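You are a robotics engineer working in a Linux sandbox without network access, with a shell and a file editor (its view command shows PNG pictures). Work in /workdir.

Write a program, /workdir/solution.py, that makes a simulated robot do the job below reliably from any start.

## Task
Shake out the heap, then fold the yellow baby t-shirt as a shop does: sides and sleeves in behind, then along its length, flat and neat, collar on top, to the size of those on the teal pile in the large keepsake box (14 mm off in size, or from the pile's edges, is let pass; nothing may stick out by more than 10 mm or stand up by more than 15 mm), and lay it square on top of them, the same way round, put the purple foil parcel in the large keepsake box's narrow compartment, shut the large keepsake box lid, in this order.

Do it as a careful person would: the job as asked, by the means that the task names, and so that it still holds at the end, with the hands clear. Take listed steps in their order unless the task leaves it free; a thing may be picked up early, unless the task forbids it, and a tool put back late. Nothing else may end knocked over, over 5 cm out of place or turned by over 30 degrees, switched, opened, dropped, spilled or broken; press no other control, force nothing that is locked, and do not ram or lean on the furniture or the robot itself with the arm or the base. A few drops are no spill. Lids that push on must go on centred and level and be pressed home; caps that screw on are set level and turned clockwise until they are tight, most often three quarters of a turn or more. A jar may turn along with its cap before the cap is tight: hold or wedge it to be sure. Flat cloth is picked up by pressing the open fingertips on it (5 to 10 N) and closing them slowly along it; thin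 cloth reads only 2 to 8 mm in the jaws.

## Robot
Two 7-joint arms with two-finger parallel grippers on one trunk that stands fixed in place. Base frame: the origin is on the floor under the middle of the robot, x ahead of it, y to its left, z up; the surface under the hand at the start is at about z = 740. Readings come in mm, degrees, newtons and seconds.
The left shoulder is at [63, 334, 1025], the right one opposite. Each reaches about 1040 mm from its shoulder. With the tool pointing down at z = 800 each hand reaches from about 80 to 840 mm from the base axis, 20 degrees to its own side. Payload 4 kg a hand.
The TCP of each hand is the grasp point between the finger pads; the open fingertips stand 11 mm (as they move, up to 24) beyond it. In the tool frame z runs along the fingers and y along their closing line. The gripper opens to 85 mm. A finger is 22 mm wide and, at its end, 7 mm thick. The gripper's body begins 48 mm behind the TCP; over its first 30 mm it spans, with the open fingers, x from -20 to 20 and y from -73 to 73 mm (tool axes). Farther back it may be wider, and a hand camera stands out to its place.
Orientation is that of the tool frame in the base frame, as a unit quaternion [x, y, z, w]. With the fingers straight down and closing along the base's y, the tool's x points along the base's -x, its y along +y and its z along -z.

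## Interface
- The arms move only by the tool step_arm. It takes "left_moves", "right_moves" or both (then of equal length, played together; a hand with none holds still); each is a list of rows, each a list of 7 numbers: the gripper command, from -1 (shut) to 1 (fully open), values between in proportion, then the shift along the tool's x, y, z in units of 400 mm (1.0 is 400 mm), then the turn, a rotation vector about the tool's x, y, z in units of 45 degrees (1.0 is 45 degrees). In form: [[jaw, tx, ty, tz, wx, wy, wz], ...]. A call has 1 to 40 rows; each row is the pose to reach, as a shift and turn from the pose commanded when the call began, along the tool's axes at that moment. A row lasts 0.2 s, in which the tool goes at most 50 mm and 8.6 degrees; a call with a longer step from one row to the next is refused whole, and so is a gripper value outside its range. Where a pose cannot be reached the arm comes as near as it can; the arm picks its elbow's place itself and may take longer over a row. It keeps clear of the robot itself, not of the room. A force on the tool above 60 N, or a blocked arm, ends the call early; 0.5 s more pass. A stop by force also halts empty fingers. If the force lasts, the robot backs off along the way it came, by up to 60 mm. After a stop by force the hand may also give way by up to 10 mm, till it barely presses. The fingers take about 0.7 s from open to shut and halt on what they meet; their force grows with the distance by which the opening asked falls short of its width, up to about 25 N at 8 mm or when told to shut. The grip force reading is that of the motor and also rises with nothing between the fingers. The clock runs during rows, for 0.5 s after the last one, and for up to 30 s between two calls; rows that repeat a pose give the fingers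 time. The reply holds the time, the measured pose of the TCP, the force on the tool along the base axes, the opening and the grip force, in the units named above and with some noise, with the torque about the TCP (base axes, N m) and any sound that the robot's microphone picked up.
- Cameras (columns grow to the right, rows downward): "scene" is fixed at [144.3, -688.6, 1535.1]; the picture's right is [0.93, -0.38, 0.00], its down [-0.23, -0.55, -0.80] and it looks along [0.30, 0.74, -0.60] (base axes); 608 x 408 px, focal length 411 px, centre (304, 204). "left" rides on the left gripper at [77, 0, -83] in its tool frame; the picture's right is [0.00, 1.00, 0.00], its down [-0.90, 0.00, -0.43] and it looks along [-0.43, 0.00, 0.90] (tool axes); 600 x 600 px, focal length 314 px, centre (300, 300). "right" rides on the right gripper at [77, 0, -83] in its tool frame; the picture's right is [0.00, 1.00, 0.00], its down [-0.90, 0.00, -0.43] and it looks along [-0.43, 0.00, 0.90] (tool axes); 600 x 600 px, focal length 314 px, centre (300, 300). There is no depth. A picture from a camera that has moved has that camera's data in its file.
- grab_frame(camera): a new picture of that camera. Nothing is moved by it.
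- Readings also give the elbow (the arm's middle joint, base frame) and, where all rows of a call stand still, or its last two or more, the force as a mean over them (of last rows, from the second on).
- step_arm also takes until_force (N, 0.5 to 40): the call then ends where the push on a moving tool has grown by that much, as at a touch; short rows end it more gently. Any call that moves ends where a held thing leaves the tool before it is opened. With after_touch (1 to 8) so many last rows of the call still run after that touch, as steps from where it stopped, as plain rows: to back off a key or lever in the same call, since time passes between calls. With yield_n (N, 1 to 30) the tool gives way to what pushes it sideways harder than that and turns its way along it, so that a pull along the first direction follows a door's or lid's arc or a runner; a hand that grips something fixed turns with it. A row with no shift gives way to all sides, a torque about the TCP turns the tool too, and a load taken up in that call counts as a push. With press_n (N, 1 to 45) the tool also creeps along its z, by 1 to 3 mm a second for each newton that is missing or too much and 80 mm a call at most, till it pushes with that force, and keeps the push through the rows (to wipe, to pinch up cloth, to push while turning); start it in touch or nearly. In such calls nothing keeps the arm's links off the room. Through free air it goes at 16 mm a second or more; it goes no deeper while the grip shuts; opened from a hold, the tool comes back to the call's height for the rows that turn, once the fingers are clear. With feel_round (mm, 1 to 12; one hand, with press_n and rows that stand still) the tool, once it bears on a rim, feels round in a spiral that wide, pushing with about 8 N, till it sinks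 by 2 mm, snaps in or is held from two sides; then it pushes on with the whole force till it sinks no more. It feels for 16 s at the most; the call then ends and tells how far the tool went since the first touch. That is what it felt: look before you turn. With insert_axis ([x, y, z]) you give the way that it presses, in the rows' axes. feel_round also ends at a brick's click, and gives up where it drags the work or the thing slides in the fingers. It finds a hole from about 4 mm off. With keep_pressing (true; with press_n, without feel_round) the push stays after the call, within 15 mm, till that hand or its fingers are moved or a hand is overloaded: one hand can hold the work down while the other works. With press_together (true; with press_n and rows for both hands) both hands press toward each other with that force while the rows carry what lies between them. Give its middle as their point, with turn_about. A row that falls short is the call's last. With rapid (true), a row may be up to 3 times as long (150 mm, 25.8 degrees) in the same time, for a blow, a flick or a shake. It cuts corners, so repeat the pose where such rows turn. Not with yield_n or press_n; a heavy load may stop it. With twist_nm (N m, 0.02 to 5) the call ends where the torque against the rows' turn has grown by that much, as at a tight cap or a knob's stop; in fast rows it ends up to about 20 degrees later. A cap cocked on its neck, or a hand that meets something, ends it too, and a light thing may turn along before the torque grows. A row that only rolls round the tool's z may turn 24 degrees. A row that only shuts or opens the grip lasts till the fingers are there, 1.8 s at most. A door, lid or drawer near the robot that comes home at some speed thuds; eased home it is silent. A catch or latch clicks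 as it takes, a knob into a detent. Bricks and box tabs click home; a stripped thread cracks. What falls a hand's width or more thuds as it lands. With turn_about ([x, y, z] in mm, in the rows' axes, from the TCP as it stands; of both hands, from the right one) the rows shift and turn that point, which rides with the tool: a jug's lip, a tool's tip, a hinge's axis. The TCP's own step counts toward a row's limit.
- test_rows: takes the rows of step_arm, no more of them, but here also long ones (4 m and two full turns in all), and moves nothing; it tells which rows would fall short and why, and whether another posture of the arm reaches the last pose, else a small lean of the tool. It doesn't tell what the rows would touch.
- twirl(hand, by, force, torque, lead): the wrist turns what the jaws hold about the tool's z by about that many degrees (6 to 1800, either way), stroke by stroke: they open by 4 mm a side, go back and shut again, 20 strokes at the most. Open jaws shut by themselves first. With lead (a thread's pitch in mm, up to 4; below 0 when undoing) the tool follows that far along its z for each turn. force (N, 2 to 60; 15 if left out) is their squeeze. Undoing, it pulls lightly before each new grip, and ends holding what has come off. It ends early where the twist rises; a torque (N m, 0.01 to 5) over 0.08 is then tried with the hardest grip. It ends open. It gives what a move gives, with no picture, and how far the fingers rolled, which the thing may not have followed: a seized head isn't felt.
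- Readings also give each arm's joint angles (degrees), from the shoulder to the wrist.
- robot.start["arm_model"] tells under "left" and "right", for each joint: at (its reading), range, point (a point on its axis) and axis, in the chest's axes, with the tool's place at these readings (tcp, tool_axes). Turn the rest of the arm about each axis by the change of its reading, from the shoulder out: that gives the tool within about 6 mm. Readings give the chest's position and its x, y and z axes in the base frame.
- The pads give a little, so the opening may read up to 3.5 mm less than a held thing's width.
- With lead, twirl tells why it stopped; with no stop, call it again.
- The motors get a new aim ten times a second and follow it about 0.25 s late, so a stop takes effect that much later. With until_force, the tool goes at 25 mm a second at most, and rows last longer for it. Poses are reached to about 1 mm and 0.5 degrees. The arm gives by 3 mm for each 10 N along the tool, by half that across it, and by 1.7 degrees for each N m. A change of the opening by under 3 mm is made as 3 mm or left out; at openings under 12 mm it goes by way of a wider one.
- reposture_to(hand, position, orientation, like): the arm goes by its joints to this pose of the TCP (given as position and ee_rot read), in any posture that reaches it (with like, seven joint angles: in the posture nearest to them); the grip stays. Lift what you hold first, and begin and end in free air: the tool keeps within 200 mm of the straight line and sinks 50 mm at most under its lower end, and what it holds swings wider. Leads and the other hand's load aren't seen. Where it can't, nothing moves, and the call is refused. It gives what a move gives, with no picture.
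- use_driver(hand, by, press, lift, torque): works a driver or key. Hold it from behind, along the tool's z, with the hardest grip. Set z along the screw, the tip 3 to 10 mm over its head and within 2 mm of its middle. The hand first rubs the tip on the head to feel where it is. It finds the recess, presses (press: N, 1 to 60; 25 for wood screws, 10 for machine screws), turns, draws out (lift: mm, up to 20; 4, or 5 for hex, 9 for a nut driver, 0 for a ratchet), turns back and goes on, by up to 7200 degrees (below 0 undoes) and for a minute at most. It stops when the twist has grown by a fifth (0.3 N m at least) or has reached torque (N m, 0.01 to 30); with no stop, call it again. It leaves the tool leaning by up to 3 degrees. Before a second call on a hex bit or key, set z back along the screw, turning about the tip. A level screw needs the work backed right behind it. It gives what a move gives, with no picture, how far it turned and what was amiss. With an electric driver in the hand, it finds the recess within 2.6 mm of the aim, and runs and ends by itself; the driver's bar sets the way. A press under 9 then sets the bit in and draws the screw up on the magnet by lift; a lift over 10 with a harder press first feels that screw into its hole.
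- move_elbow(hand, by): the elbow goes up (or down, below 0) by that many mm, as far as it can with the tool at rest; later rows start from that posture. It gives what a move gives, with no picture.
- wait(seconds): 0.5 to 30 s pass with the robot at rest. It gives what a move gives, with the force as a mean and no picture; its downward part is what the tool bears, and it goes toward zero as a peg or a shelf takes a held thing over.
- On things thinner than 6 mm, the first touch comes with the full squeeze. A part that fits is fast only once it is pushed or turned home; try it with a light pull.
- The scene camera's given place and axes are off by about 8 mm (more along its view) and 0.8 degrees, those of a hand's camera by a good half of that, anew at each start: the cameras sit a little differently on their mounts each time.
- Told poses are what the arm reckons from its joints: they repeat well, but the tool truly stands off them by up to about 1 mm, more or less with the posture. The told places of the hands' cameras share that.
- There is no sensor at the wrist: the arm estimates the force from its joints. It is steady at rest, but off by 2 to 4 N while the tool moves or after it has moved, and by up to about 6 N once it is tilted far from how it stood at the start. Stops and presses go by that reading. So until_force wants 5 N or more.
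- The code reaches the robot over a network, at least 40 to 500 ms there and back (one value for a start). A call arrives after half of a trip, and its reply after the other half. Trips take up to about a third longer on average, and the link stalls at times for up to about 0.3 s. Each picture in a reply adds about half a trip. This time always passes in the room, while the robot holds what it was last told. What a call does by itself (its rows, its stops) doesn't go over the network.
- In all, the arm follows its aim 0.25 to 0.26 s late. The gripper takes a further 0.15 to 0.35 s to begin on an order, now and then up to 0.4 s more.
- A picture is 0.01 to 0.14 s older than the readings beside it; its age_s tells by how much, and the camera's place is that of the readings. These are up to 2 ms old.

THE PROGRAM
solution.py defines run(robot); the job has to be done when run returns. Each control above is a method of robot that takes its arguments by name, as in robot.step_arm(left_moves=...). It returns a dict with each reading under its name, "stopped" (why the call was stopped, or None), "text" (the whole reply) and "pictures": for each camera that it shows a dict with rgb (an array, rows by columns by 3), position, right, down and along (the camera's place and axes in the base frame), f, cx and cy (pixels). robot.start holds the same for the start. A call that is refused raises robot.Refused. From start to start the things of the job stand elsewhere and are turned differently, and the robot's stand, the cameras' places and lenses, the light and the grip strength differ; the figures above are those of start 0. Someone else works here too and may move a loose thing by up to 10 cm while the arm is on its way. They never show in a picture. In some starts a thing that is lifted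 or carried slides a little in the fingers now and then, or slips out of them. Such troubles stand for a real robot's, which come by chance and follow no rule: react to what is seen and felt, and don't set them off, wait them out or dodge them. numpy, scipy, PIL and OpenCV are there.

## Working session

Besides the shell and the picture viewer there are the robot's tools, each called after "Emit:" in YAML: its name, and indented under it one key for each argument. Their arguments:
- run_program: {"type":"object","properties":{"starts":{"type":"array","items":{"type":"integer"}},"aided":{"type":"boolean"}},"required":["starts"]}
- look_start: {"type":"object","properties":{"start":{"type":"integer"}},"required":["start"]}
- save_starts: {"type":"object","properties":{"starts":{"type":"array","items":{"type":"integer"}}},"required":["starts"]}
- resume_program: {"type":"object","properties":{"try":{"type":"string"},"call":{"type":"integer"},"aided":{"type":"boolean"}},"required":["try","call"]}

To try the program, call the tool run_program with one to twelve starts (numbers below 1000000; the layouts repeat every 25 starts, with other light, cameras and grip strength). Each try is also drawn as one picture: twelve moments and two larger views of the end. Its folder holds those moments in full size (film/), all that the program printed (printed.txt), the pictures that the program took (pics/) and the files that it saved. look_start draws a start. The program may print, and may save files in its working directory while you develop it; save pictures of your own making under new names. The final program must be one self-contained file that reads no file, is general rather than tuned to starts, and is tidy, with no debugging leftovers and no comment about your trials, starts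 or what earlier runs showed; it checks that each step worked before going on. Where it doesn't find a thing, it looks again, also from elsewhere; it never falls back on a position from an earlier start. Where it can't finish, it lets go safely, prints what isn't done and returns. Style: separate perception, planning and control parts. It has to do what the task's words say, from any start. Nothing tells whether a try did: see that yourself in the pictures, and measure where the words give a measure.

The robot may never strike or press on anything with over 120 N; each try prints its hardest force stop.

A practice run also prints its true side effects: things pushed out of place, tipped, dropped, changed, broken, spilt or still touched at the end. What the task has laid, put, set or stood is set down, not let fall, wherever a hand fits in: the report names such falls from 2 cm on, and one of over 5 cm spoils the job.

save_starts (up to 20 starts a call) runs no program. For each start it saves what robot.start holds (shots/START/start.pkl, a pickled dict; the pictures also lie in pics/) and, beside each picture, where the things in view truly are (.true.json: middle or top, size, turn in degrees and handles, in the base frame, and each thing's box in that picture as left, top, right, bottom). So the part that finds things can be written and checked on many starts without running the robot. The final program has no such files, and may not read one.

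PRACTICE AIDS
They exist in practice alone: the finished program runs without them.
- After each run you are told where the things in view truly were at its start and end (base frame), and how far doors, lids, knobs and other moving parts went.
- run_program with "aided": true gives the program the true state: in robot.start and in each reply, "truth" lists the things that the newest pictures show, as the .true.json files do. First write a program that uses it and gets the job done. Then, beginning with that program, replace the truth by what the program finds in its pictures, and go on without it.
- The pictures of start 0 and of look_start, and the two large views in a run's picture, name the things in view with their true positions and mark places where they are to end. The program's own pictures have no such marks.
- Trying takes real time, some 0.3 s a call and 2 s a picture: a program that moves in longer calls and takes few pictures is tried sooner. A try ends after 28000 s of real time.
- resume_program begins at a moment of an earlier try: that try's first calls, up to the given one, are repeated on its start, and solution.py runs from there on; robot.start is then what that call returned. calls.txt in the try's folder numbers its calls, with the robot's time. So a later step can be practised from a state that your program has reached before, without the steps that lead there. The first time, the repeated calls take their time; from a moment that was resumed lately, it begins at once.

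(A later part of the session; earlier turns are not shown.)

```bash
cd /workdir; wc -l src/*; cat src/p0_head* src/p1_see*
```

```text
   93 src/p0_head.py
  449 src/p1_see.py
  339 src/p2_plan.py
  141 src/p3_move.py
  378 src/p4_job.py
 1400 total
"""Shake out and fold the yellow t-shirt, lay it on the pile in the keepsake box, put the
parcel in the narrow compartment and shut the lid.

Units are mm and degrees, in the base frame.  The parts are: geometry, perception (pictures to
places), planning (places to collision-free hand paths), control (paths to robot calls), and
the job, which strings them together and checks each step.
"""
from dataclasses import dataclass
from itertools import combinations, permutations, product

import cv2
import numpy as np
from scipy.ndimage import distance_transform_edt, map_coordinates
from scipy.optimize import least_squares, minimize
from scipy.signal import find_peaks
from scipy.spatial.transform import Rotation

HANDS = ('left', 'right')
SIDE = {'left': 1, 'right': -1}
OTHER = {'left': 'right', 'right': 'left'}
UP = np.array([0., 0., 1.])

NOMINAL_TABLE = 740.
BOX_HALF = np.array([120.5, 138.3])     # front to hinge, side to side
BOX_HEIGHT = 84.
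BOX_WALL = 6.
SLOT_OFFSET = -101.                   # middle of the narrow compartment, across the box
SLOT_FLOOR = 42.
DIVIDER_OFFSET = -68.
DIVIDER_HEIGHT = 64.
LID_LENGTH = 242.
LID_THICKNESS = 20.
LID_OPEN = 102.
PILE_HEIGHT = 44.
PILE_SIZE = np.array([178., 163.])    # collar to fold, side to side
PARCEL_SIZE = np.array([90., 40., 36.])
SHIRT_LENGTH = 355.
SHIRT_WIDTH = 257.
SHIRT_SPAN = 400.


class Setback(Exception):
    """A step did not go as planned."""


# ======================================================================================
# Geometry
# ======================================================================================

def wrap(angle, period=360.):
    return (angle + period / 2) % period - period / 2


def heading(angle):
    """Level unit vector(s) of a compass angle."""
    a = np.radians(angle)
    return np.stack([np.cos(a), np.sin(a), np.zeros_like(a)], -1)


def bearing(v):
    v = np.asarray(v, float)
    return np.degrees(np.arctan2(v[..., 1], v[..., 0]))


def length(v):
    return np.linalg.norm(v, axis=-1)


def unit(v):
    return v / np.maximum(length(v), 1e-9)[..., None]


@dataclass
class Frame:
    """A level frame: u runs along its yaw, v to the left of that."""
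    origin: np.ndarray
    yaw: float

    @property
    def axes(self):
        return np.array([heading(self.yaw), heading(self.yaw + 90.), UP])

    def at(self, u, v, height=0.):
        return self.origin + np.stack(np.broadcast_arrays(u, v, height), -1) @ self.axes

    def local(self, points):
        return (np.asarray(points) - self.origin) @ self.axes.T


def lid_point(box, out, across, angle=LID_OPEN, above=0.):
    """A point of the lid, `out` from the hinge and `above` its underside."""
    c, s = np.cos(np.radians(angle)), np.sin(np.radians(angle))
    return box.at(BOX_HALF[0] - out * c + above * s, across, BOX_HEIGHT + out * s + above * c)


# ======================================================================================
# Perception
# ======================================================================================

class Picture:
    """A picture with its camera; `mount` corrects the camera's told place and axes."""

    def __init__(self, raw, mount=np.zeros(6)):
        self.raw = raw
        axes = np.array([raw['right'], raw['down'], raw['along']], float).T
        self.place = np.asarray(raw['position'], float) + axes @ mount[:3]
        self.axes = axes @ Rotation.from_rotvec(mount[3:], degrees=True).as_matrix()
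        self.focal = raw['f']
        self.centre = np.array([raw['cx'], raw['cy']]) - .5

    @property
    def rgb(self):
        return np.asarray(self.raw['rgb'], np.float32)[..., :3]

    def project(self, points):
        p = (np.asarray(points, float) - self.place) @ self.axes
        return self.centre + self.focal * p[..., :2] / np.maximum(p[..., 2:], 1e-3)

    def rays(self, pixels):
        p = (np.asarray(pixels, float) - self.centre) / self.focal
        return unit(np.concatenate([p, np.ones_like(p[..., :1])], -1) @ self.axes.T)

    def on_plane(self, pixels, height):
        rays = self.rays(pixels)
        return self.place + rays * (height - self.place[2]) / rays[..., 2:]

    def sample(self, image, points):
        """The values of an image at a table of points; 0 outside the picture."""
        pixels = self.project(points).astype(np.float32)
        return cv2.remap(image.astype(np.float32), pixels[..., 0], pixels[..., 1], cv2.INTER_LINEAR)

    def colour(self, name):
        """Mask of one of the scene's colours, from ratios that hold in light and shade."""
        r, g, b = np.log(cv2.GaussianBlur(self.rgb, (0, 0), .8) + 4.).transpose(2, 0, 1)
        red, warm, lit = r - g, g - b, np.maximum(r, g) > np.log(36.)
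        if name == 'purple':
            return (red > .3) & (warm < -.45) & (b > np.log(24.))
        return lit & {'yellow': (red > -.1) & (warm > .42) & (warm - red > .3),
                      'rich yellow': (red > -.1) & (red < .45) & (warm - red > .5),
                      'glare': (g > np.log(232.)) & (warm > .2) & (abs(red) < .1),
                      'print': (red > .55) & (warm > .15),
                      'teal': (red < -.34) & (warm > -.15) & (warm < .3),
                      'table': (red > -.36) & (red < -.06) & (warm > .05) & (warm < .42),
                      'sheet': (abs(red) < .12) & (abs(warm) < .2) & (g > np.log(95.)),
                      'wood': (red + warm > .26) & (red > .02) & (warm > .05)}[name]

    def unobstructed(self):
        """The part of a hand camera's picture that its open fingers leave free."""
        mask = np.zeros(self.rgb.shape[:2], bool)
        mask[2:int(self.centre[1] + .14 * self.focal), 2:-2] = True
        return mask


class Chart:
    """A level, square-meshed map: columns run along the frame's u, rows along its v."""

    def __init__(self, frame, half_u, half_v, step):
        self.frame, self.step, self.corner = frame, step, -np.array([half_u, half_v], float)
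        self.u, self.v = np.meshgrid(np.arange(-half_u, half_u, step), np.arange(-half_v, half_v, step))
        self.points = frame.at(self.u, self.v)

    def mask(self, picture, mask):
        return picture.sample(mask, self.points) > .5

    def place(self, cells):
        uv = self.corner + self.step * np.asarray(cells, float)
        return self.frame.at(uv[..., 0], uv[..., 1])


def disc(radius):
    size = 2 * max(1, int(round(radius))) + 1
    return cv2.getStructuringElement(cv2.MORPH_ELLIPSE, (size, size))


def morph(mask, operation, radius):
    return cv2.morphologyEx(mask.astype(np.uint8), operation, disc(radius)) > 0


def outline(mask):
    """The outer contour of a mask's largest patch, or None."""
    found, _ = cv2.findContours(mask.astype(np.uint8), cv2.RETR_EXTERNAL, cv2.CHAIN_APPROX_NONE)
    return max(found, key=cv2.contourArea)[:, 0] if found else None


def largest_patch(mask):
    """The largest patch of a mask, with its holes filled."""
    patch, contour = np.zeros(mask.shape, np.uint8), outline(mask)
    if contour is not None:
        cv2.fillPoly(patch, [contour], 1)
    return patch > 0


def table_matches(pictures, table):
    """Spots of the table's grain seen in two pictures: rows of (i, j, pixel i, pixel j, weight)."""
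    middle = np.mean([p.place for p in pictures], 0)
    chart = Chart(Frame(np.r_[middle[0] + 60., middle[1], table], 0.), 400, 640, 2.)
    half, search = 18, 10
    grains, bare = [], []
    for p in pictures:
        grey = p.sample(np.log(p.rgb.mean(2) + 8.), chart.points)
        grain = cv2.GaussianBlur(grey, (0, 0), 1.3) - cv2.GaussianBlur(grey, (0, 0), 5.)
        grain /= np.sqrt(cv2.GaussianBlur(grain ** 2, (0, 0), 6.) + 1e-4)
        grains.append(np.pad(grain, half + search))
        mask = morph(chart.mask(p, (p.colour('table') | p.colour('sheet')) & p.unobstructed()), cv2.MORPH_CLOSE, 2)
        bare.append(cv2.erode(mask.astype(np.uint8), np.ones((49, 49)), borderValue=0) > 0)
    rows = []
    for i, j in combinations(range(len(pictures)), 2):
        for r, c in np.argwhere((bare[i] & bare[j])[::14, ::14]) * 14:
            window = np.s_[r:r + 2 * (half + search) + 1, c:c + 2 * (half + search) + 1]
            tile = grains[i][window][search:-search, search:-search]
            score = cv2.matchTemplate(grains[j][window], tile, cv2.TM_CCOEFF_NORMED)
            _, peak, _, (x, y) = cv2.minMaxLoc(score)
            if peak < .35 or not (0 < x < 2 * search and 0 < y < 2 * search):
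                continue
            n = score[y - 1:y + 2, x - 1:x + 2]
            twist = (n[2, 2] + n[0, 0] - n[0, 2] - n[2, 0]) / 4
            bend = -np.array([[n[1, 2] + n[1, 0] - 2 * peak, twist], [twist, n[2, 1] + n[0, 1] - 2 * peak]])
            sharpness = np.linalg.eigvalsh(bend)[0]
            if sharpness > .01:
                shift = [x - search, y - search] + np.linalg.solve(bend, [n[1, 2] - n[1, 0], n[2, 1] - n[0, 1]]) / 2
                rows.append([i, j, *pictures[i].project(chart.place([c, r])),
                             *pictures[j].project(chart.place([c, r] + shift)), np.sqrt(sharpness / (1.05 - peak))])
    return np.array(rows).reshape(-1, 7)


def calibrate_mount(raws, table):
    """How a hand camera truly sits: the correction that makes its views of the table agree."""
    matches = table_matches([Picture(raw) for raw in raws], table)
    spread = np.array([4., 4., 6., .45, .45, .45])

    def disagreement(x):
        spots = np.zeros((2, len(matches), 3))
        for k, raw in enumerate(raws):
            picture = Picture(raw, x * spread)
            for end in (0, 1):
                seen = matches[:, end] == k
                spots[end, seen] = picture.on_plane(matches[seen, 2 + 2 * end:4 + 2 * end], table)
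        return np.r_[(2. * (spots[0] - spots[1])[:, :2] * matches[:, 6:]).ravel(), .6 * x]

    return least_squares(disagreement, np.zeros(6), loss='soft_l1', f_scale=.7).x * spread


def find_table(pictures, table):
    """The table top's extent: near and far x, right and left y."""
    chart = Chart(Frame(np.array([650., 0., table]), 0.), 550, 1200, 3.)
    green = sum(chart.mask(p, p.colour('table') & p.unobstructed()) for p in pictures) > 0
    green = morph(green, cv2.MORPH_OPEN, 4)
    xs, ys = np.flatnonzero(green.sum(0) > 60), np.flatnonzero(green.sum(1) > 40)
    if not len(xs) or not len(ys):
        return None
    (near, right, _), (far, left, _) = chart.place([[xs[0], ys[0]], [xs[-1], ys[-1]]])
    return near, far, right, left


def box_edges(box):
    """Points just inside and just outside the rim's three free edges and the lid's two sides."""
    t = np.linspace(-.9, .9, 25)
    rim = [(-BOX_HALF[0] + 0 * t, BOX_HALF[1] * t, 1., 0.)]
    rim += [(BOX_HALF[0] * t, s * BOX_HALF[1] + 0 * t, 0., -s) for s in (1., -1.)]
    return [np.concatenate([box.at(u + du * d, v + dv * d, BOX_HEIGHT) for u, v, du, dv in rim] +
                           [lid_point(box, 70. + 60. * t, s * (BOX_HALF[1] - d)) for s in (1., -1.)])
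            for d in (2.5, -2.5)]


def locate_box(pictures, table):
    """The open box, roughly: around the teal pile, turned so that rim and lid fall on wood."""
    chart = Chart(Frame(np.array([600., 0., table + PILE_HEIGHT]), 0.), 400, 900, 3.)
    patches = [largest_patch(morph(chart.mask(p, p.colour('teal') & p.unobstructed()), cv2.MORPH_OPEN, 2))
               for p in pictures]
    best = int(np.argmax([patch.sum() for patch in patches]))
    if patches[best].sum() * chart.step ** 2 < .4 * PILE_SIZE.prod():
        return None
    pile, picture = chart.points[patches[best]].mean(0), pictures[best]
    wood = cv2.GaussianBlur(picture.colour('wood') - .5, (0, 0), 2.) * picture.unobstructed()
    t = np.linspace(-1., 1., 15)

    def match(box):
        def ring(grow, height):
            a, b = BOX_HALF + grow
            return np.concatenate([box.at(a * t, b, height), box.at(a * t, -b, height), box.at(-a, b * t, height)])
        lid = lid_point(box, np.array([[20.], [70.], [120.]]), 120. * t).reshape(-1, 3)
        beyond = np.concatenate([ring(18., BOX_HEIGHT), ring(18., 0.)]).reshape(2, -1, 3)
        return (picture.sample(wood, np.array([ring(-6., BOX_HEIGHT), lid])).sum()
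                - picture.sample(wood, beyond).min(0).sum())

    guesses = [Frame(Frame(pile, yaw).at(du, dv, -PILE_HEIGHT), yaw)
               for yaw, du, dv in product(range(-60, 61, 4), range(-24, 25, 12), range(-56, -7, 12))]
    return max(guesses, key=match)


def refine_box(picture, box):
    """The box, finely, from a picture taken over it; None where its edges aren't there."""
    r, _, b = picture.rgb.transpose(2, 0, 1)
    warmth = np.clip((r - b) / (.35 * cv2.GaussianBlur(r, (0, 0), 6.) + 8.), 0., 1.)

    def moved(d):
        return Frame(box.at(d[0], d[1]), box.yaw + d[2] / 2.)

    def contrast(d, image):
        inside, outside = picture.sample(image, np.array(box_edges(moved(d))))
        return -np.mean(inside - outside)

    soft = cv2.GaussianBlur(warmth, (0, 0), 2.5)
    shift = min(product(range(-20, 21, 5), range(-20, 21, 5), range(-12, 13, 4)), key=lambda d: contrast(d, soft))
    for image, reach in ((soft, 3.), (cv2.GaussianBlur(warmth, (0, 0), .8), 1.5)):
        fit = minimize(contrast, shift, (image,), 'Nelder-Mead',
                       options=dict(initial_simplex=shift + reach * np.eye(4, 3), xatol=.1, fatol=1e-3))
        shift = fit.x
    return moved(shift) if fit.fun < -.3 else None


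def extent(local):
    """Low and high bounds in u and v of a patch's points, stray ones left out."""
    return np.percentile(local[:, :2], [.3, 99.7], axis=0)


def find_pile(picture, box):
    """The middle of the pile's top, turned as the box."""
    chart = Chart(Frame(box.at(0., 0., PILE_HEIGHT - 6.), box.yaw), *BOX_HALF, 1.)
    patch = largest_patch(morph(chart.mask(picture, picture.colour('teal')), cv2.MORPH_OPEN, 3))
    if patch.sum() < .6 * PILE_SIZE.prod():
        return None
    return Frame(box.at(*extent(box.local(chart.points[patch])).mean(0), PILE_HEIGHT), box.yaw)


def find_parcel(picture, floor, allowed):
    """The parcel's foot (u along its length), by fitting its silhouette; `allowed` tests places."""
    count, labels, stats, middles = cv2.connectedComponentsWithStats(
        morph(picture.colour('purple'), cv2.MORPH_CLOSE, 2).astype(np.uint8))
    corners = np.array(list(product((-.5, .5), (-.5, .5), (0., 1.)))) * PARCEL_SIZE
    directions = heading(np.arange(0., 360., 10.))[:, :2].T
    fits = []
    for i in range(1, count):
        middle = picture.on_plane(middles[i], floor + PARCEL_SIZE[2] / 2)
        scale = ((middle - picture.place) @ picture.axes[:, 2]) / picture.focal
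        if scale < 0 or not allowed(middle) or not 1500 < stats[i, cv2.CC_STAT_AREA] * scale ** 2 < 9000:
            continue
        seen = (outline(labels == i) @ directions).max(0)

        def gap(p):
            model = picture.project(Frame(np.r_[p[:2], floor], p[2]).at(*corners.T))
            return ((model @ directions).max(0) - seen) * scale + p[3]

        fit = min((least_squares(gap, [*middle[:2], yaw, 0.], loss='soft_l1') for yaw in (0., 60., 120.)),
                  key=lambda f: f.cost)
        fits.append((np.sqrt(np.mean(fit.fun ** 2)) + abs(fit.x[3]) / 3., Frame(np.r_[fit.x[:2], floor], fit.x[2])))
    error, parcel = min(fits, key=lambda f: f[0], default=(np.inf, None))
    return parcel if error < 5. else None


def shirt_mask(picture):
    """The yellow shirt, with the print and the washed-out patches that adjoin it."""
    yellow = morph(picture.colour('yellow'), cv2.MORPH_OPEN, 1)
    either = yellow | picture.colour('print') | picture.colour('glare')
    either |= picture.colour('wood') & morph(picture.colour('print'), cv2.MORPH_DILATE, 4)
    _, labels = cv2.connectedComponents(either.astype(np.uint8))
    return np.isin(labels, np.unique(labels[yellow])) & either


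def inside_box(box, points, margin=0.):
    return np.all(abs(box.local(points)[..., :2]) < BOX_HALF + margin, -1)


def box_silhouette(picture, box):
    """The part of a picture that the box and its open lid take up."""
    mask = np.zeros(picture.rgb.shape[:2], np.uint8)
    t = np.linspace(0., 1., 7)
    u, v, h = np.meshgrid(BOX_HALF[0] * (2 * t - 1), BOX_HALF[1] * (2 * t - 1), [0., BOX_HEIGHT])
    for points in (box.at(u, v, h).reshape(-1, 3), lid_point(box, LID_LENGTH * t[:, None], v[:, 0, 0]).reshape(-1, 3)):
        points = points[unit(points - picture.place) @ picture.axes[:, 2] > .2]
        if len(points) > 2:
            cv2.fillConvexPoly(mask, cv2.convexHull(picture.project(points).astype(np.int32)), 1)
    return morph(mask, cv2.MORPH_DILATE, 2)


def locate_shirt(pictures, table, bounds, box):
    """Roughly where the shirt lies on the table."""
    near, far, right, left = bounds
    chart = Chart(Frame(np.array([(near + far) / 2, (right + left) / 2, table + 20.]), 0.),
                  (far - near) / 2, (left - right) / 2, 3.)
    patches = [largest_patch(morph(chart.mask(p, shirt_mask(p) & ~box_silhouette(p, box)), cv2.MORPH_OPEN, 4))
               for p in pictures]
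    patch = max(patches, key=np.sum)
    return chart.points[patch].mean(0) - 20. * UP if patch.sum() * chart.step ** 2 > 9000 else None


class Footprint:
    """The shirt's outline on the table: what all the pictures agree to be cloth."""

    def __init__(self, pictures, middle, bounds, box):
        self.chart = chart = Chart(Frame(middle, 0.), 360, 360, 1.)
        agreed, seen = np.ones(chart.u.shape, bool), np.zeros(chart.u.shape, bool)
        printed = np.zeros(chart.u.shape, bool)
        for p in pictures:
            free = p.unobstructed() & ~box_silhouette(p, box)
            view = chart.mask(p, free)
            agreed &= chart.mask(p, shirt_mask(p)) | ~view
            seen |= view
            printed |= chart.mask(p, p.colour('print') & free)
        x, y = chart.points[..., 0], chart.points[..., 1]
        on_table = (x > bounds[0] - 25) & (y > bounds[2] - 10) & (y < bounds[3] + 10)
        self.mask = largest_patch(morph(morph(agreed & seen & on_table, cv2.MORPH_CLOSE, 2), cv2.MORPH_OPEN, 2))
        self.area = self.mask.sum()
        if self.area < 6000:
            raise Setback('the shirt is not where it was')
        self.cut_off = (morph(self.mask, cv2.MORPH_DILATE, 4) & ~seen).sum() > 60
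        self.print_area = (printed & self.mask).sum()
        self.middle = chart.points[self.mask].mean(0)
        self.rim = resample(chart.place(outline(self.mask)))
        self.depths = distance_transform_edt(self.mask) - distance_transform_edt(~self.mask)

    def depth(self, points):
        """How far inside the outline the points lie; below 0 outside."""
        cells = (self.chart.frame.local(points)[..., :2] - self.chart.corner) / self.chart.step
        return map_coordinates(self.depths, [cells[..., 1], cells[..., 0]], order=1, mode='nearest')

    def covers(self, points):
        return self.depth(points) > 0


def resample(loop):
    """A closed line, smoothed, as points 1 mm apart, running counter-clockwise."""
    loop = np.mean([np.roll(loop, k, 0) for k in range(-2, 3)], 0)
    if np.cross(loop, np.roll(loop, -1, 0))[:, 2].sum() < 0:
        loop = loop[::-1]
    closed = np.vstack([loop, loop[:1]])
    run = np.r_[0., np.cumsum(length(np.diff(closed, axis=0)))]
    return np.stack([np.interp(np.arange(0., run[-1]), run, c) for c in closed.T], 1)


def sharp_corners(rim, arm, least):
    """Indices of the convex corners that turn by at least so many degrees within `arm` mm."""
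    turn = wrap(bearing(np.roll(rim, -arm, 0) - rim) - bearing(rim - np.roll(rim, arm, 0)))
    peak = turn >= np.max([np.roll(turn, k) for k in range(-arm, arm + 1)], 0)
    return np.flatnonzero(peak & (turn > least))


def heap_cuffs(footprint):
    """The two likeliest cuffs of a crumpled shirt, the right-hand one first.

    A cuff in plain view is a short, straight edge between two sharp corners, far out from the
    middle; the other one is taken to be the point of the outline farthest from it.
    """
    rim = footprint.rim
    reach = length(rim - footprint.middle)
    cuffs = [(reach[i] + reach[j], i if reach[i] > reach[j] else j, (rim[i] + rim[j]) / 2)
             for i, j in permutations(sharp_corners(rim, 10, 50.), 2)
             if 40 < length(rim[i] - rim[j]) < 85 and (j - i) % len(rim) < 1.25 * length(rim[i] - rim[j])]
    _, corner, middle = max(cuffs, key=lambda c: c[0], default=(0., reach.argmax(), rim[reach.argmax()]))
    return sorted([rim[corner], rim[length(rim - middle).argmax()]], key=lambda p: p[1])


def hanging_tips(pictures, grip):
    """The low ends of a shirt that hangs from `grip`: where dips of its outline meet in all pictures."""
    sightings = []
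    for p in pictures:
        cloth = largest_patch(morph(morph(p.colour('rich yellow'), cv2.MORPH_CLOSE, 1), cv2.MORPH_OPEN, 3))
        bottom = np.pad((cloth * np.arange(len(cloth))[:, None]).max(0), 1)
        dips = find_peaks(bottom, height=bottom.max() - 60, prominence=5, distance=25)[0]
        columns = np.arange(len(bottom))
        sightings.append([p.rays([columns[(abs(columns - c) < 30) & (bottom > bottom[c] - 12)].mean() - 1., bottom[c]])
                          for c in dips])
    places, meetings = np.array([p.place for p in pictures]), []
    for choice in product(*[range(len(rays)) for rays in sightings]):
        across = np.array([np.eye(3) - np.outer(rays[k], rays[k]) for rays, k in zip(sightings, choice)])
        tip = np.linalg.solve(across.sum(0), np.einsum('nij,nj->i', across, places))
        miss = length(np.einsum('nij,nj->ni', across, tip - places)).max()
        if miss < 16. and length((tip - grip)[:2]) < 125. and 270. < grip[2] - tip[2] < 395.:
            meetings.append((miss + length((tip - grip)[:2] - (0., 25.)) / 20., tip))
    tips = []
    for _, tip in sorted(meetings, key=lambda m: m[0]):
        if all(abs(tip[0] - other[0]) > 40. or abs(tip[1] - other[1]) > 70. for other in tips):
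            tips.append(tip)
    return tips[:2]


def find_hem(footprint):
    """The hem as (frame at its middle with u into the shirt, width), or None."""
    rim, best = footprint.rim, (.5, None)
    u, v = np.meshgrid(np.linspace(20., 140., 9), np.linspace(-.42, .42, 11))
    for i, j in permutations(sharp_corners(rim, 16, 32.), 2):
        width = length(rim[j] - rim[i])
        if not 190 < width < 290 or (j - i) % len(rim) > 1.3 * width:
            continue
        hem = Frame((rim[i] + rim[j]) / 2, bearing(rim[j] - rim[i]) + 90.)
        edge = hem.local(np.roll(rim, -i, 0)[:(j - i) % len(rim)])[:, 0]
        beside = max(footprint.covers(hem.at(u[0], s * (width / 2 + 45.))).mean() for s in (1, -1))
        score = (footprint.covers(hem.at(u, v * width)).mean() - beside
                 - abs(width - SHIRT_WIDTH) / 300. - abs(edge).max() / 65.)
        if score > best[0]:
            best = (score, (hem, width))
    return best[1]


class FlatShirt:
    """A spread shirt, in a frame between the collar's tips with u toward the hem."""
    TOP = np.array([[12., 0.], [10., 16.], [5., 32.], [1., 45.], [11., 62.], [21., 80.], [31., 98.]])
    FLANK = np.c_[np.linspace(175., 315., 6), np.full(6, SHIRT_WIDTH / 2)]

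    def __init__(self, footprint, hem):
        self.footprint = footprint
        half = np.vstack([self.TOP, self.FLANK])
        model = np.vstack([half, half * [1, -1]])
        depth = hem.local(footprint.rim)[:, 0].max()
        guess = Frame(hem.at(depth, 0.), wrap(hem.yaw + 180.))

        def moved(d):
            return Frame(guess.at(d[0], d[1]), guess.yaw + d[2] / 4.)

        def gaps(d):
            return footprint.depth(moved(d).at(*model.T))

        fit = least_squares(gaps, np.zeros(3), loss='soft_l1', f_scale=3.,
                            jac=lambda d: np.stack([(gaps(d + e) - gaps(d - e)) / 2 for e in np.eye(3)], 1))
        self.frame = moved(fit.x)
        self.misfit = np.sort(abs(fit.fun))[-3]
        self.length = depth


def extreme(footprint, frame, du, dv, u_range=(-np.inf, np.inf)):
    """The outline's farthest point in a direction, as (u, v) in the frame."""
    rim = frame.local(footprint.rim)[:, :2]
    rim = rim[(rim[:, 0] > u_range[0]) & (rim[:, 0] < u_range[1])]
    reach = rim @ unit(np.array([du, dv], float))
    return rim[reach > reach.max() - 1.5].mean(0)


def edge_line(footprint, frame, side, u_range):
    """The outline's edge on one side of the frame's u axis, as (slope, v at u = 0)."""
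    rim = frame.local(footprint.rim)
    rim = rim[(rim[:, 0] > u_range[0]) & (rim[:, 0] < u_range[1]) & (side * rim[:, 1] > 0)]
    if len(rim) < 20:
        raise Setback('the shirt has lost its shape')
    return least_squares(lambda line: np.polyval(line, rim[:, 0]) - rim[:, 1], [0., np.median(rim[:, 1])],
                         loss='soft_l1', f_scale=3.).x


def strip_frame(footprint, frame, u_range=(45., 310.)):
    """The frame along the middle of a shirt whose sides are folded, from the collar's end."""
    slope, offset = np.mean([edge_line(footprint, frame, side, u_range) for side in (1, -1)], 0)
    middle = Frame(frame.at(0., offset), frame.yaw + np.degrees(np.arctan(slope)))
    return Frame(middle.at(np.mean([extreme(footprint, middle, -1., .25 * side)[0] for side in (1, -1)]), 0.), middle.yaw)
```

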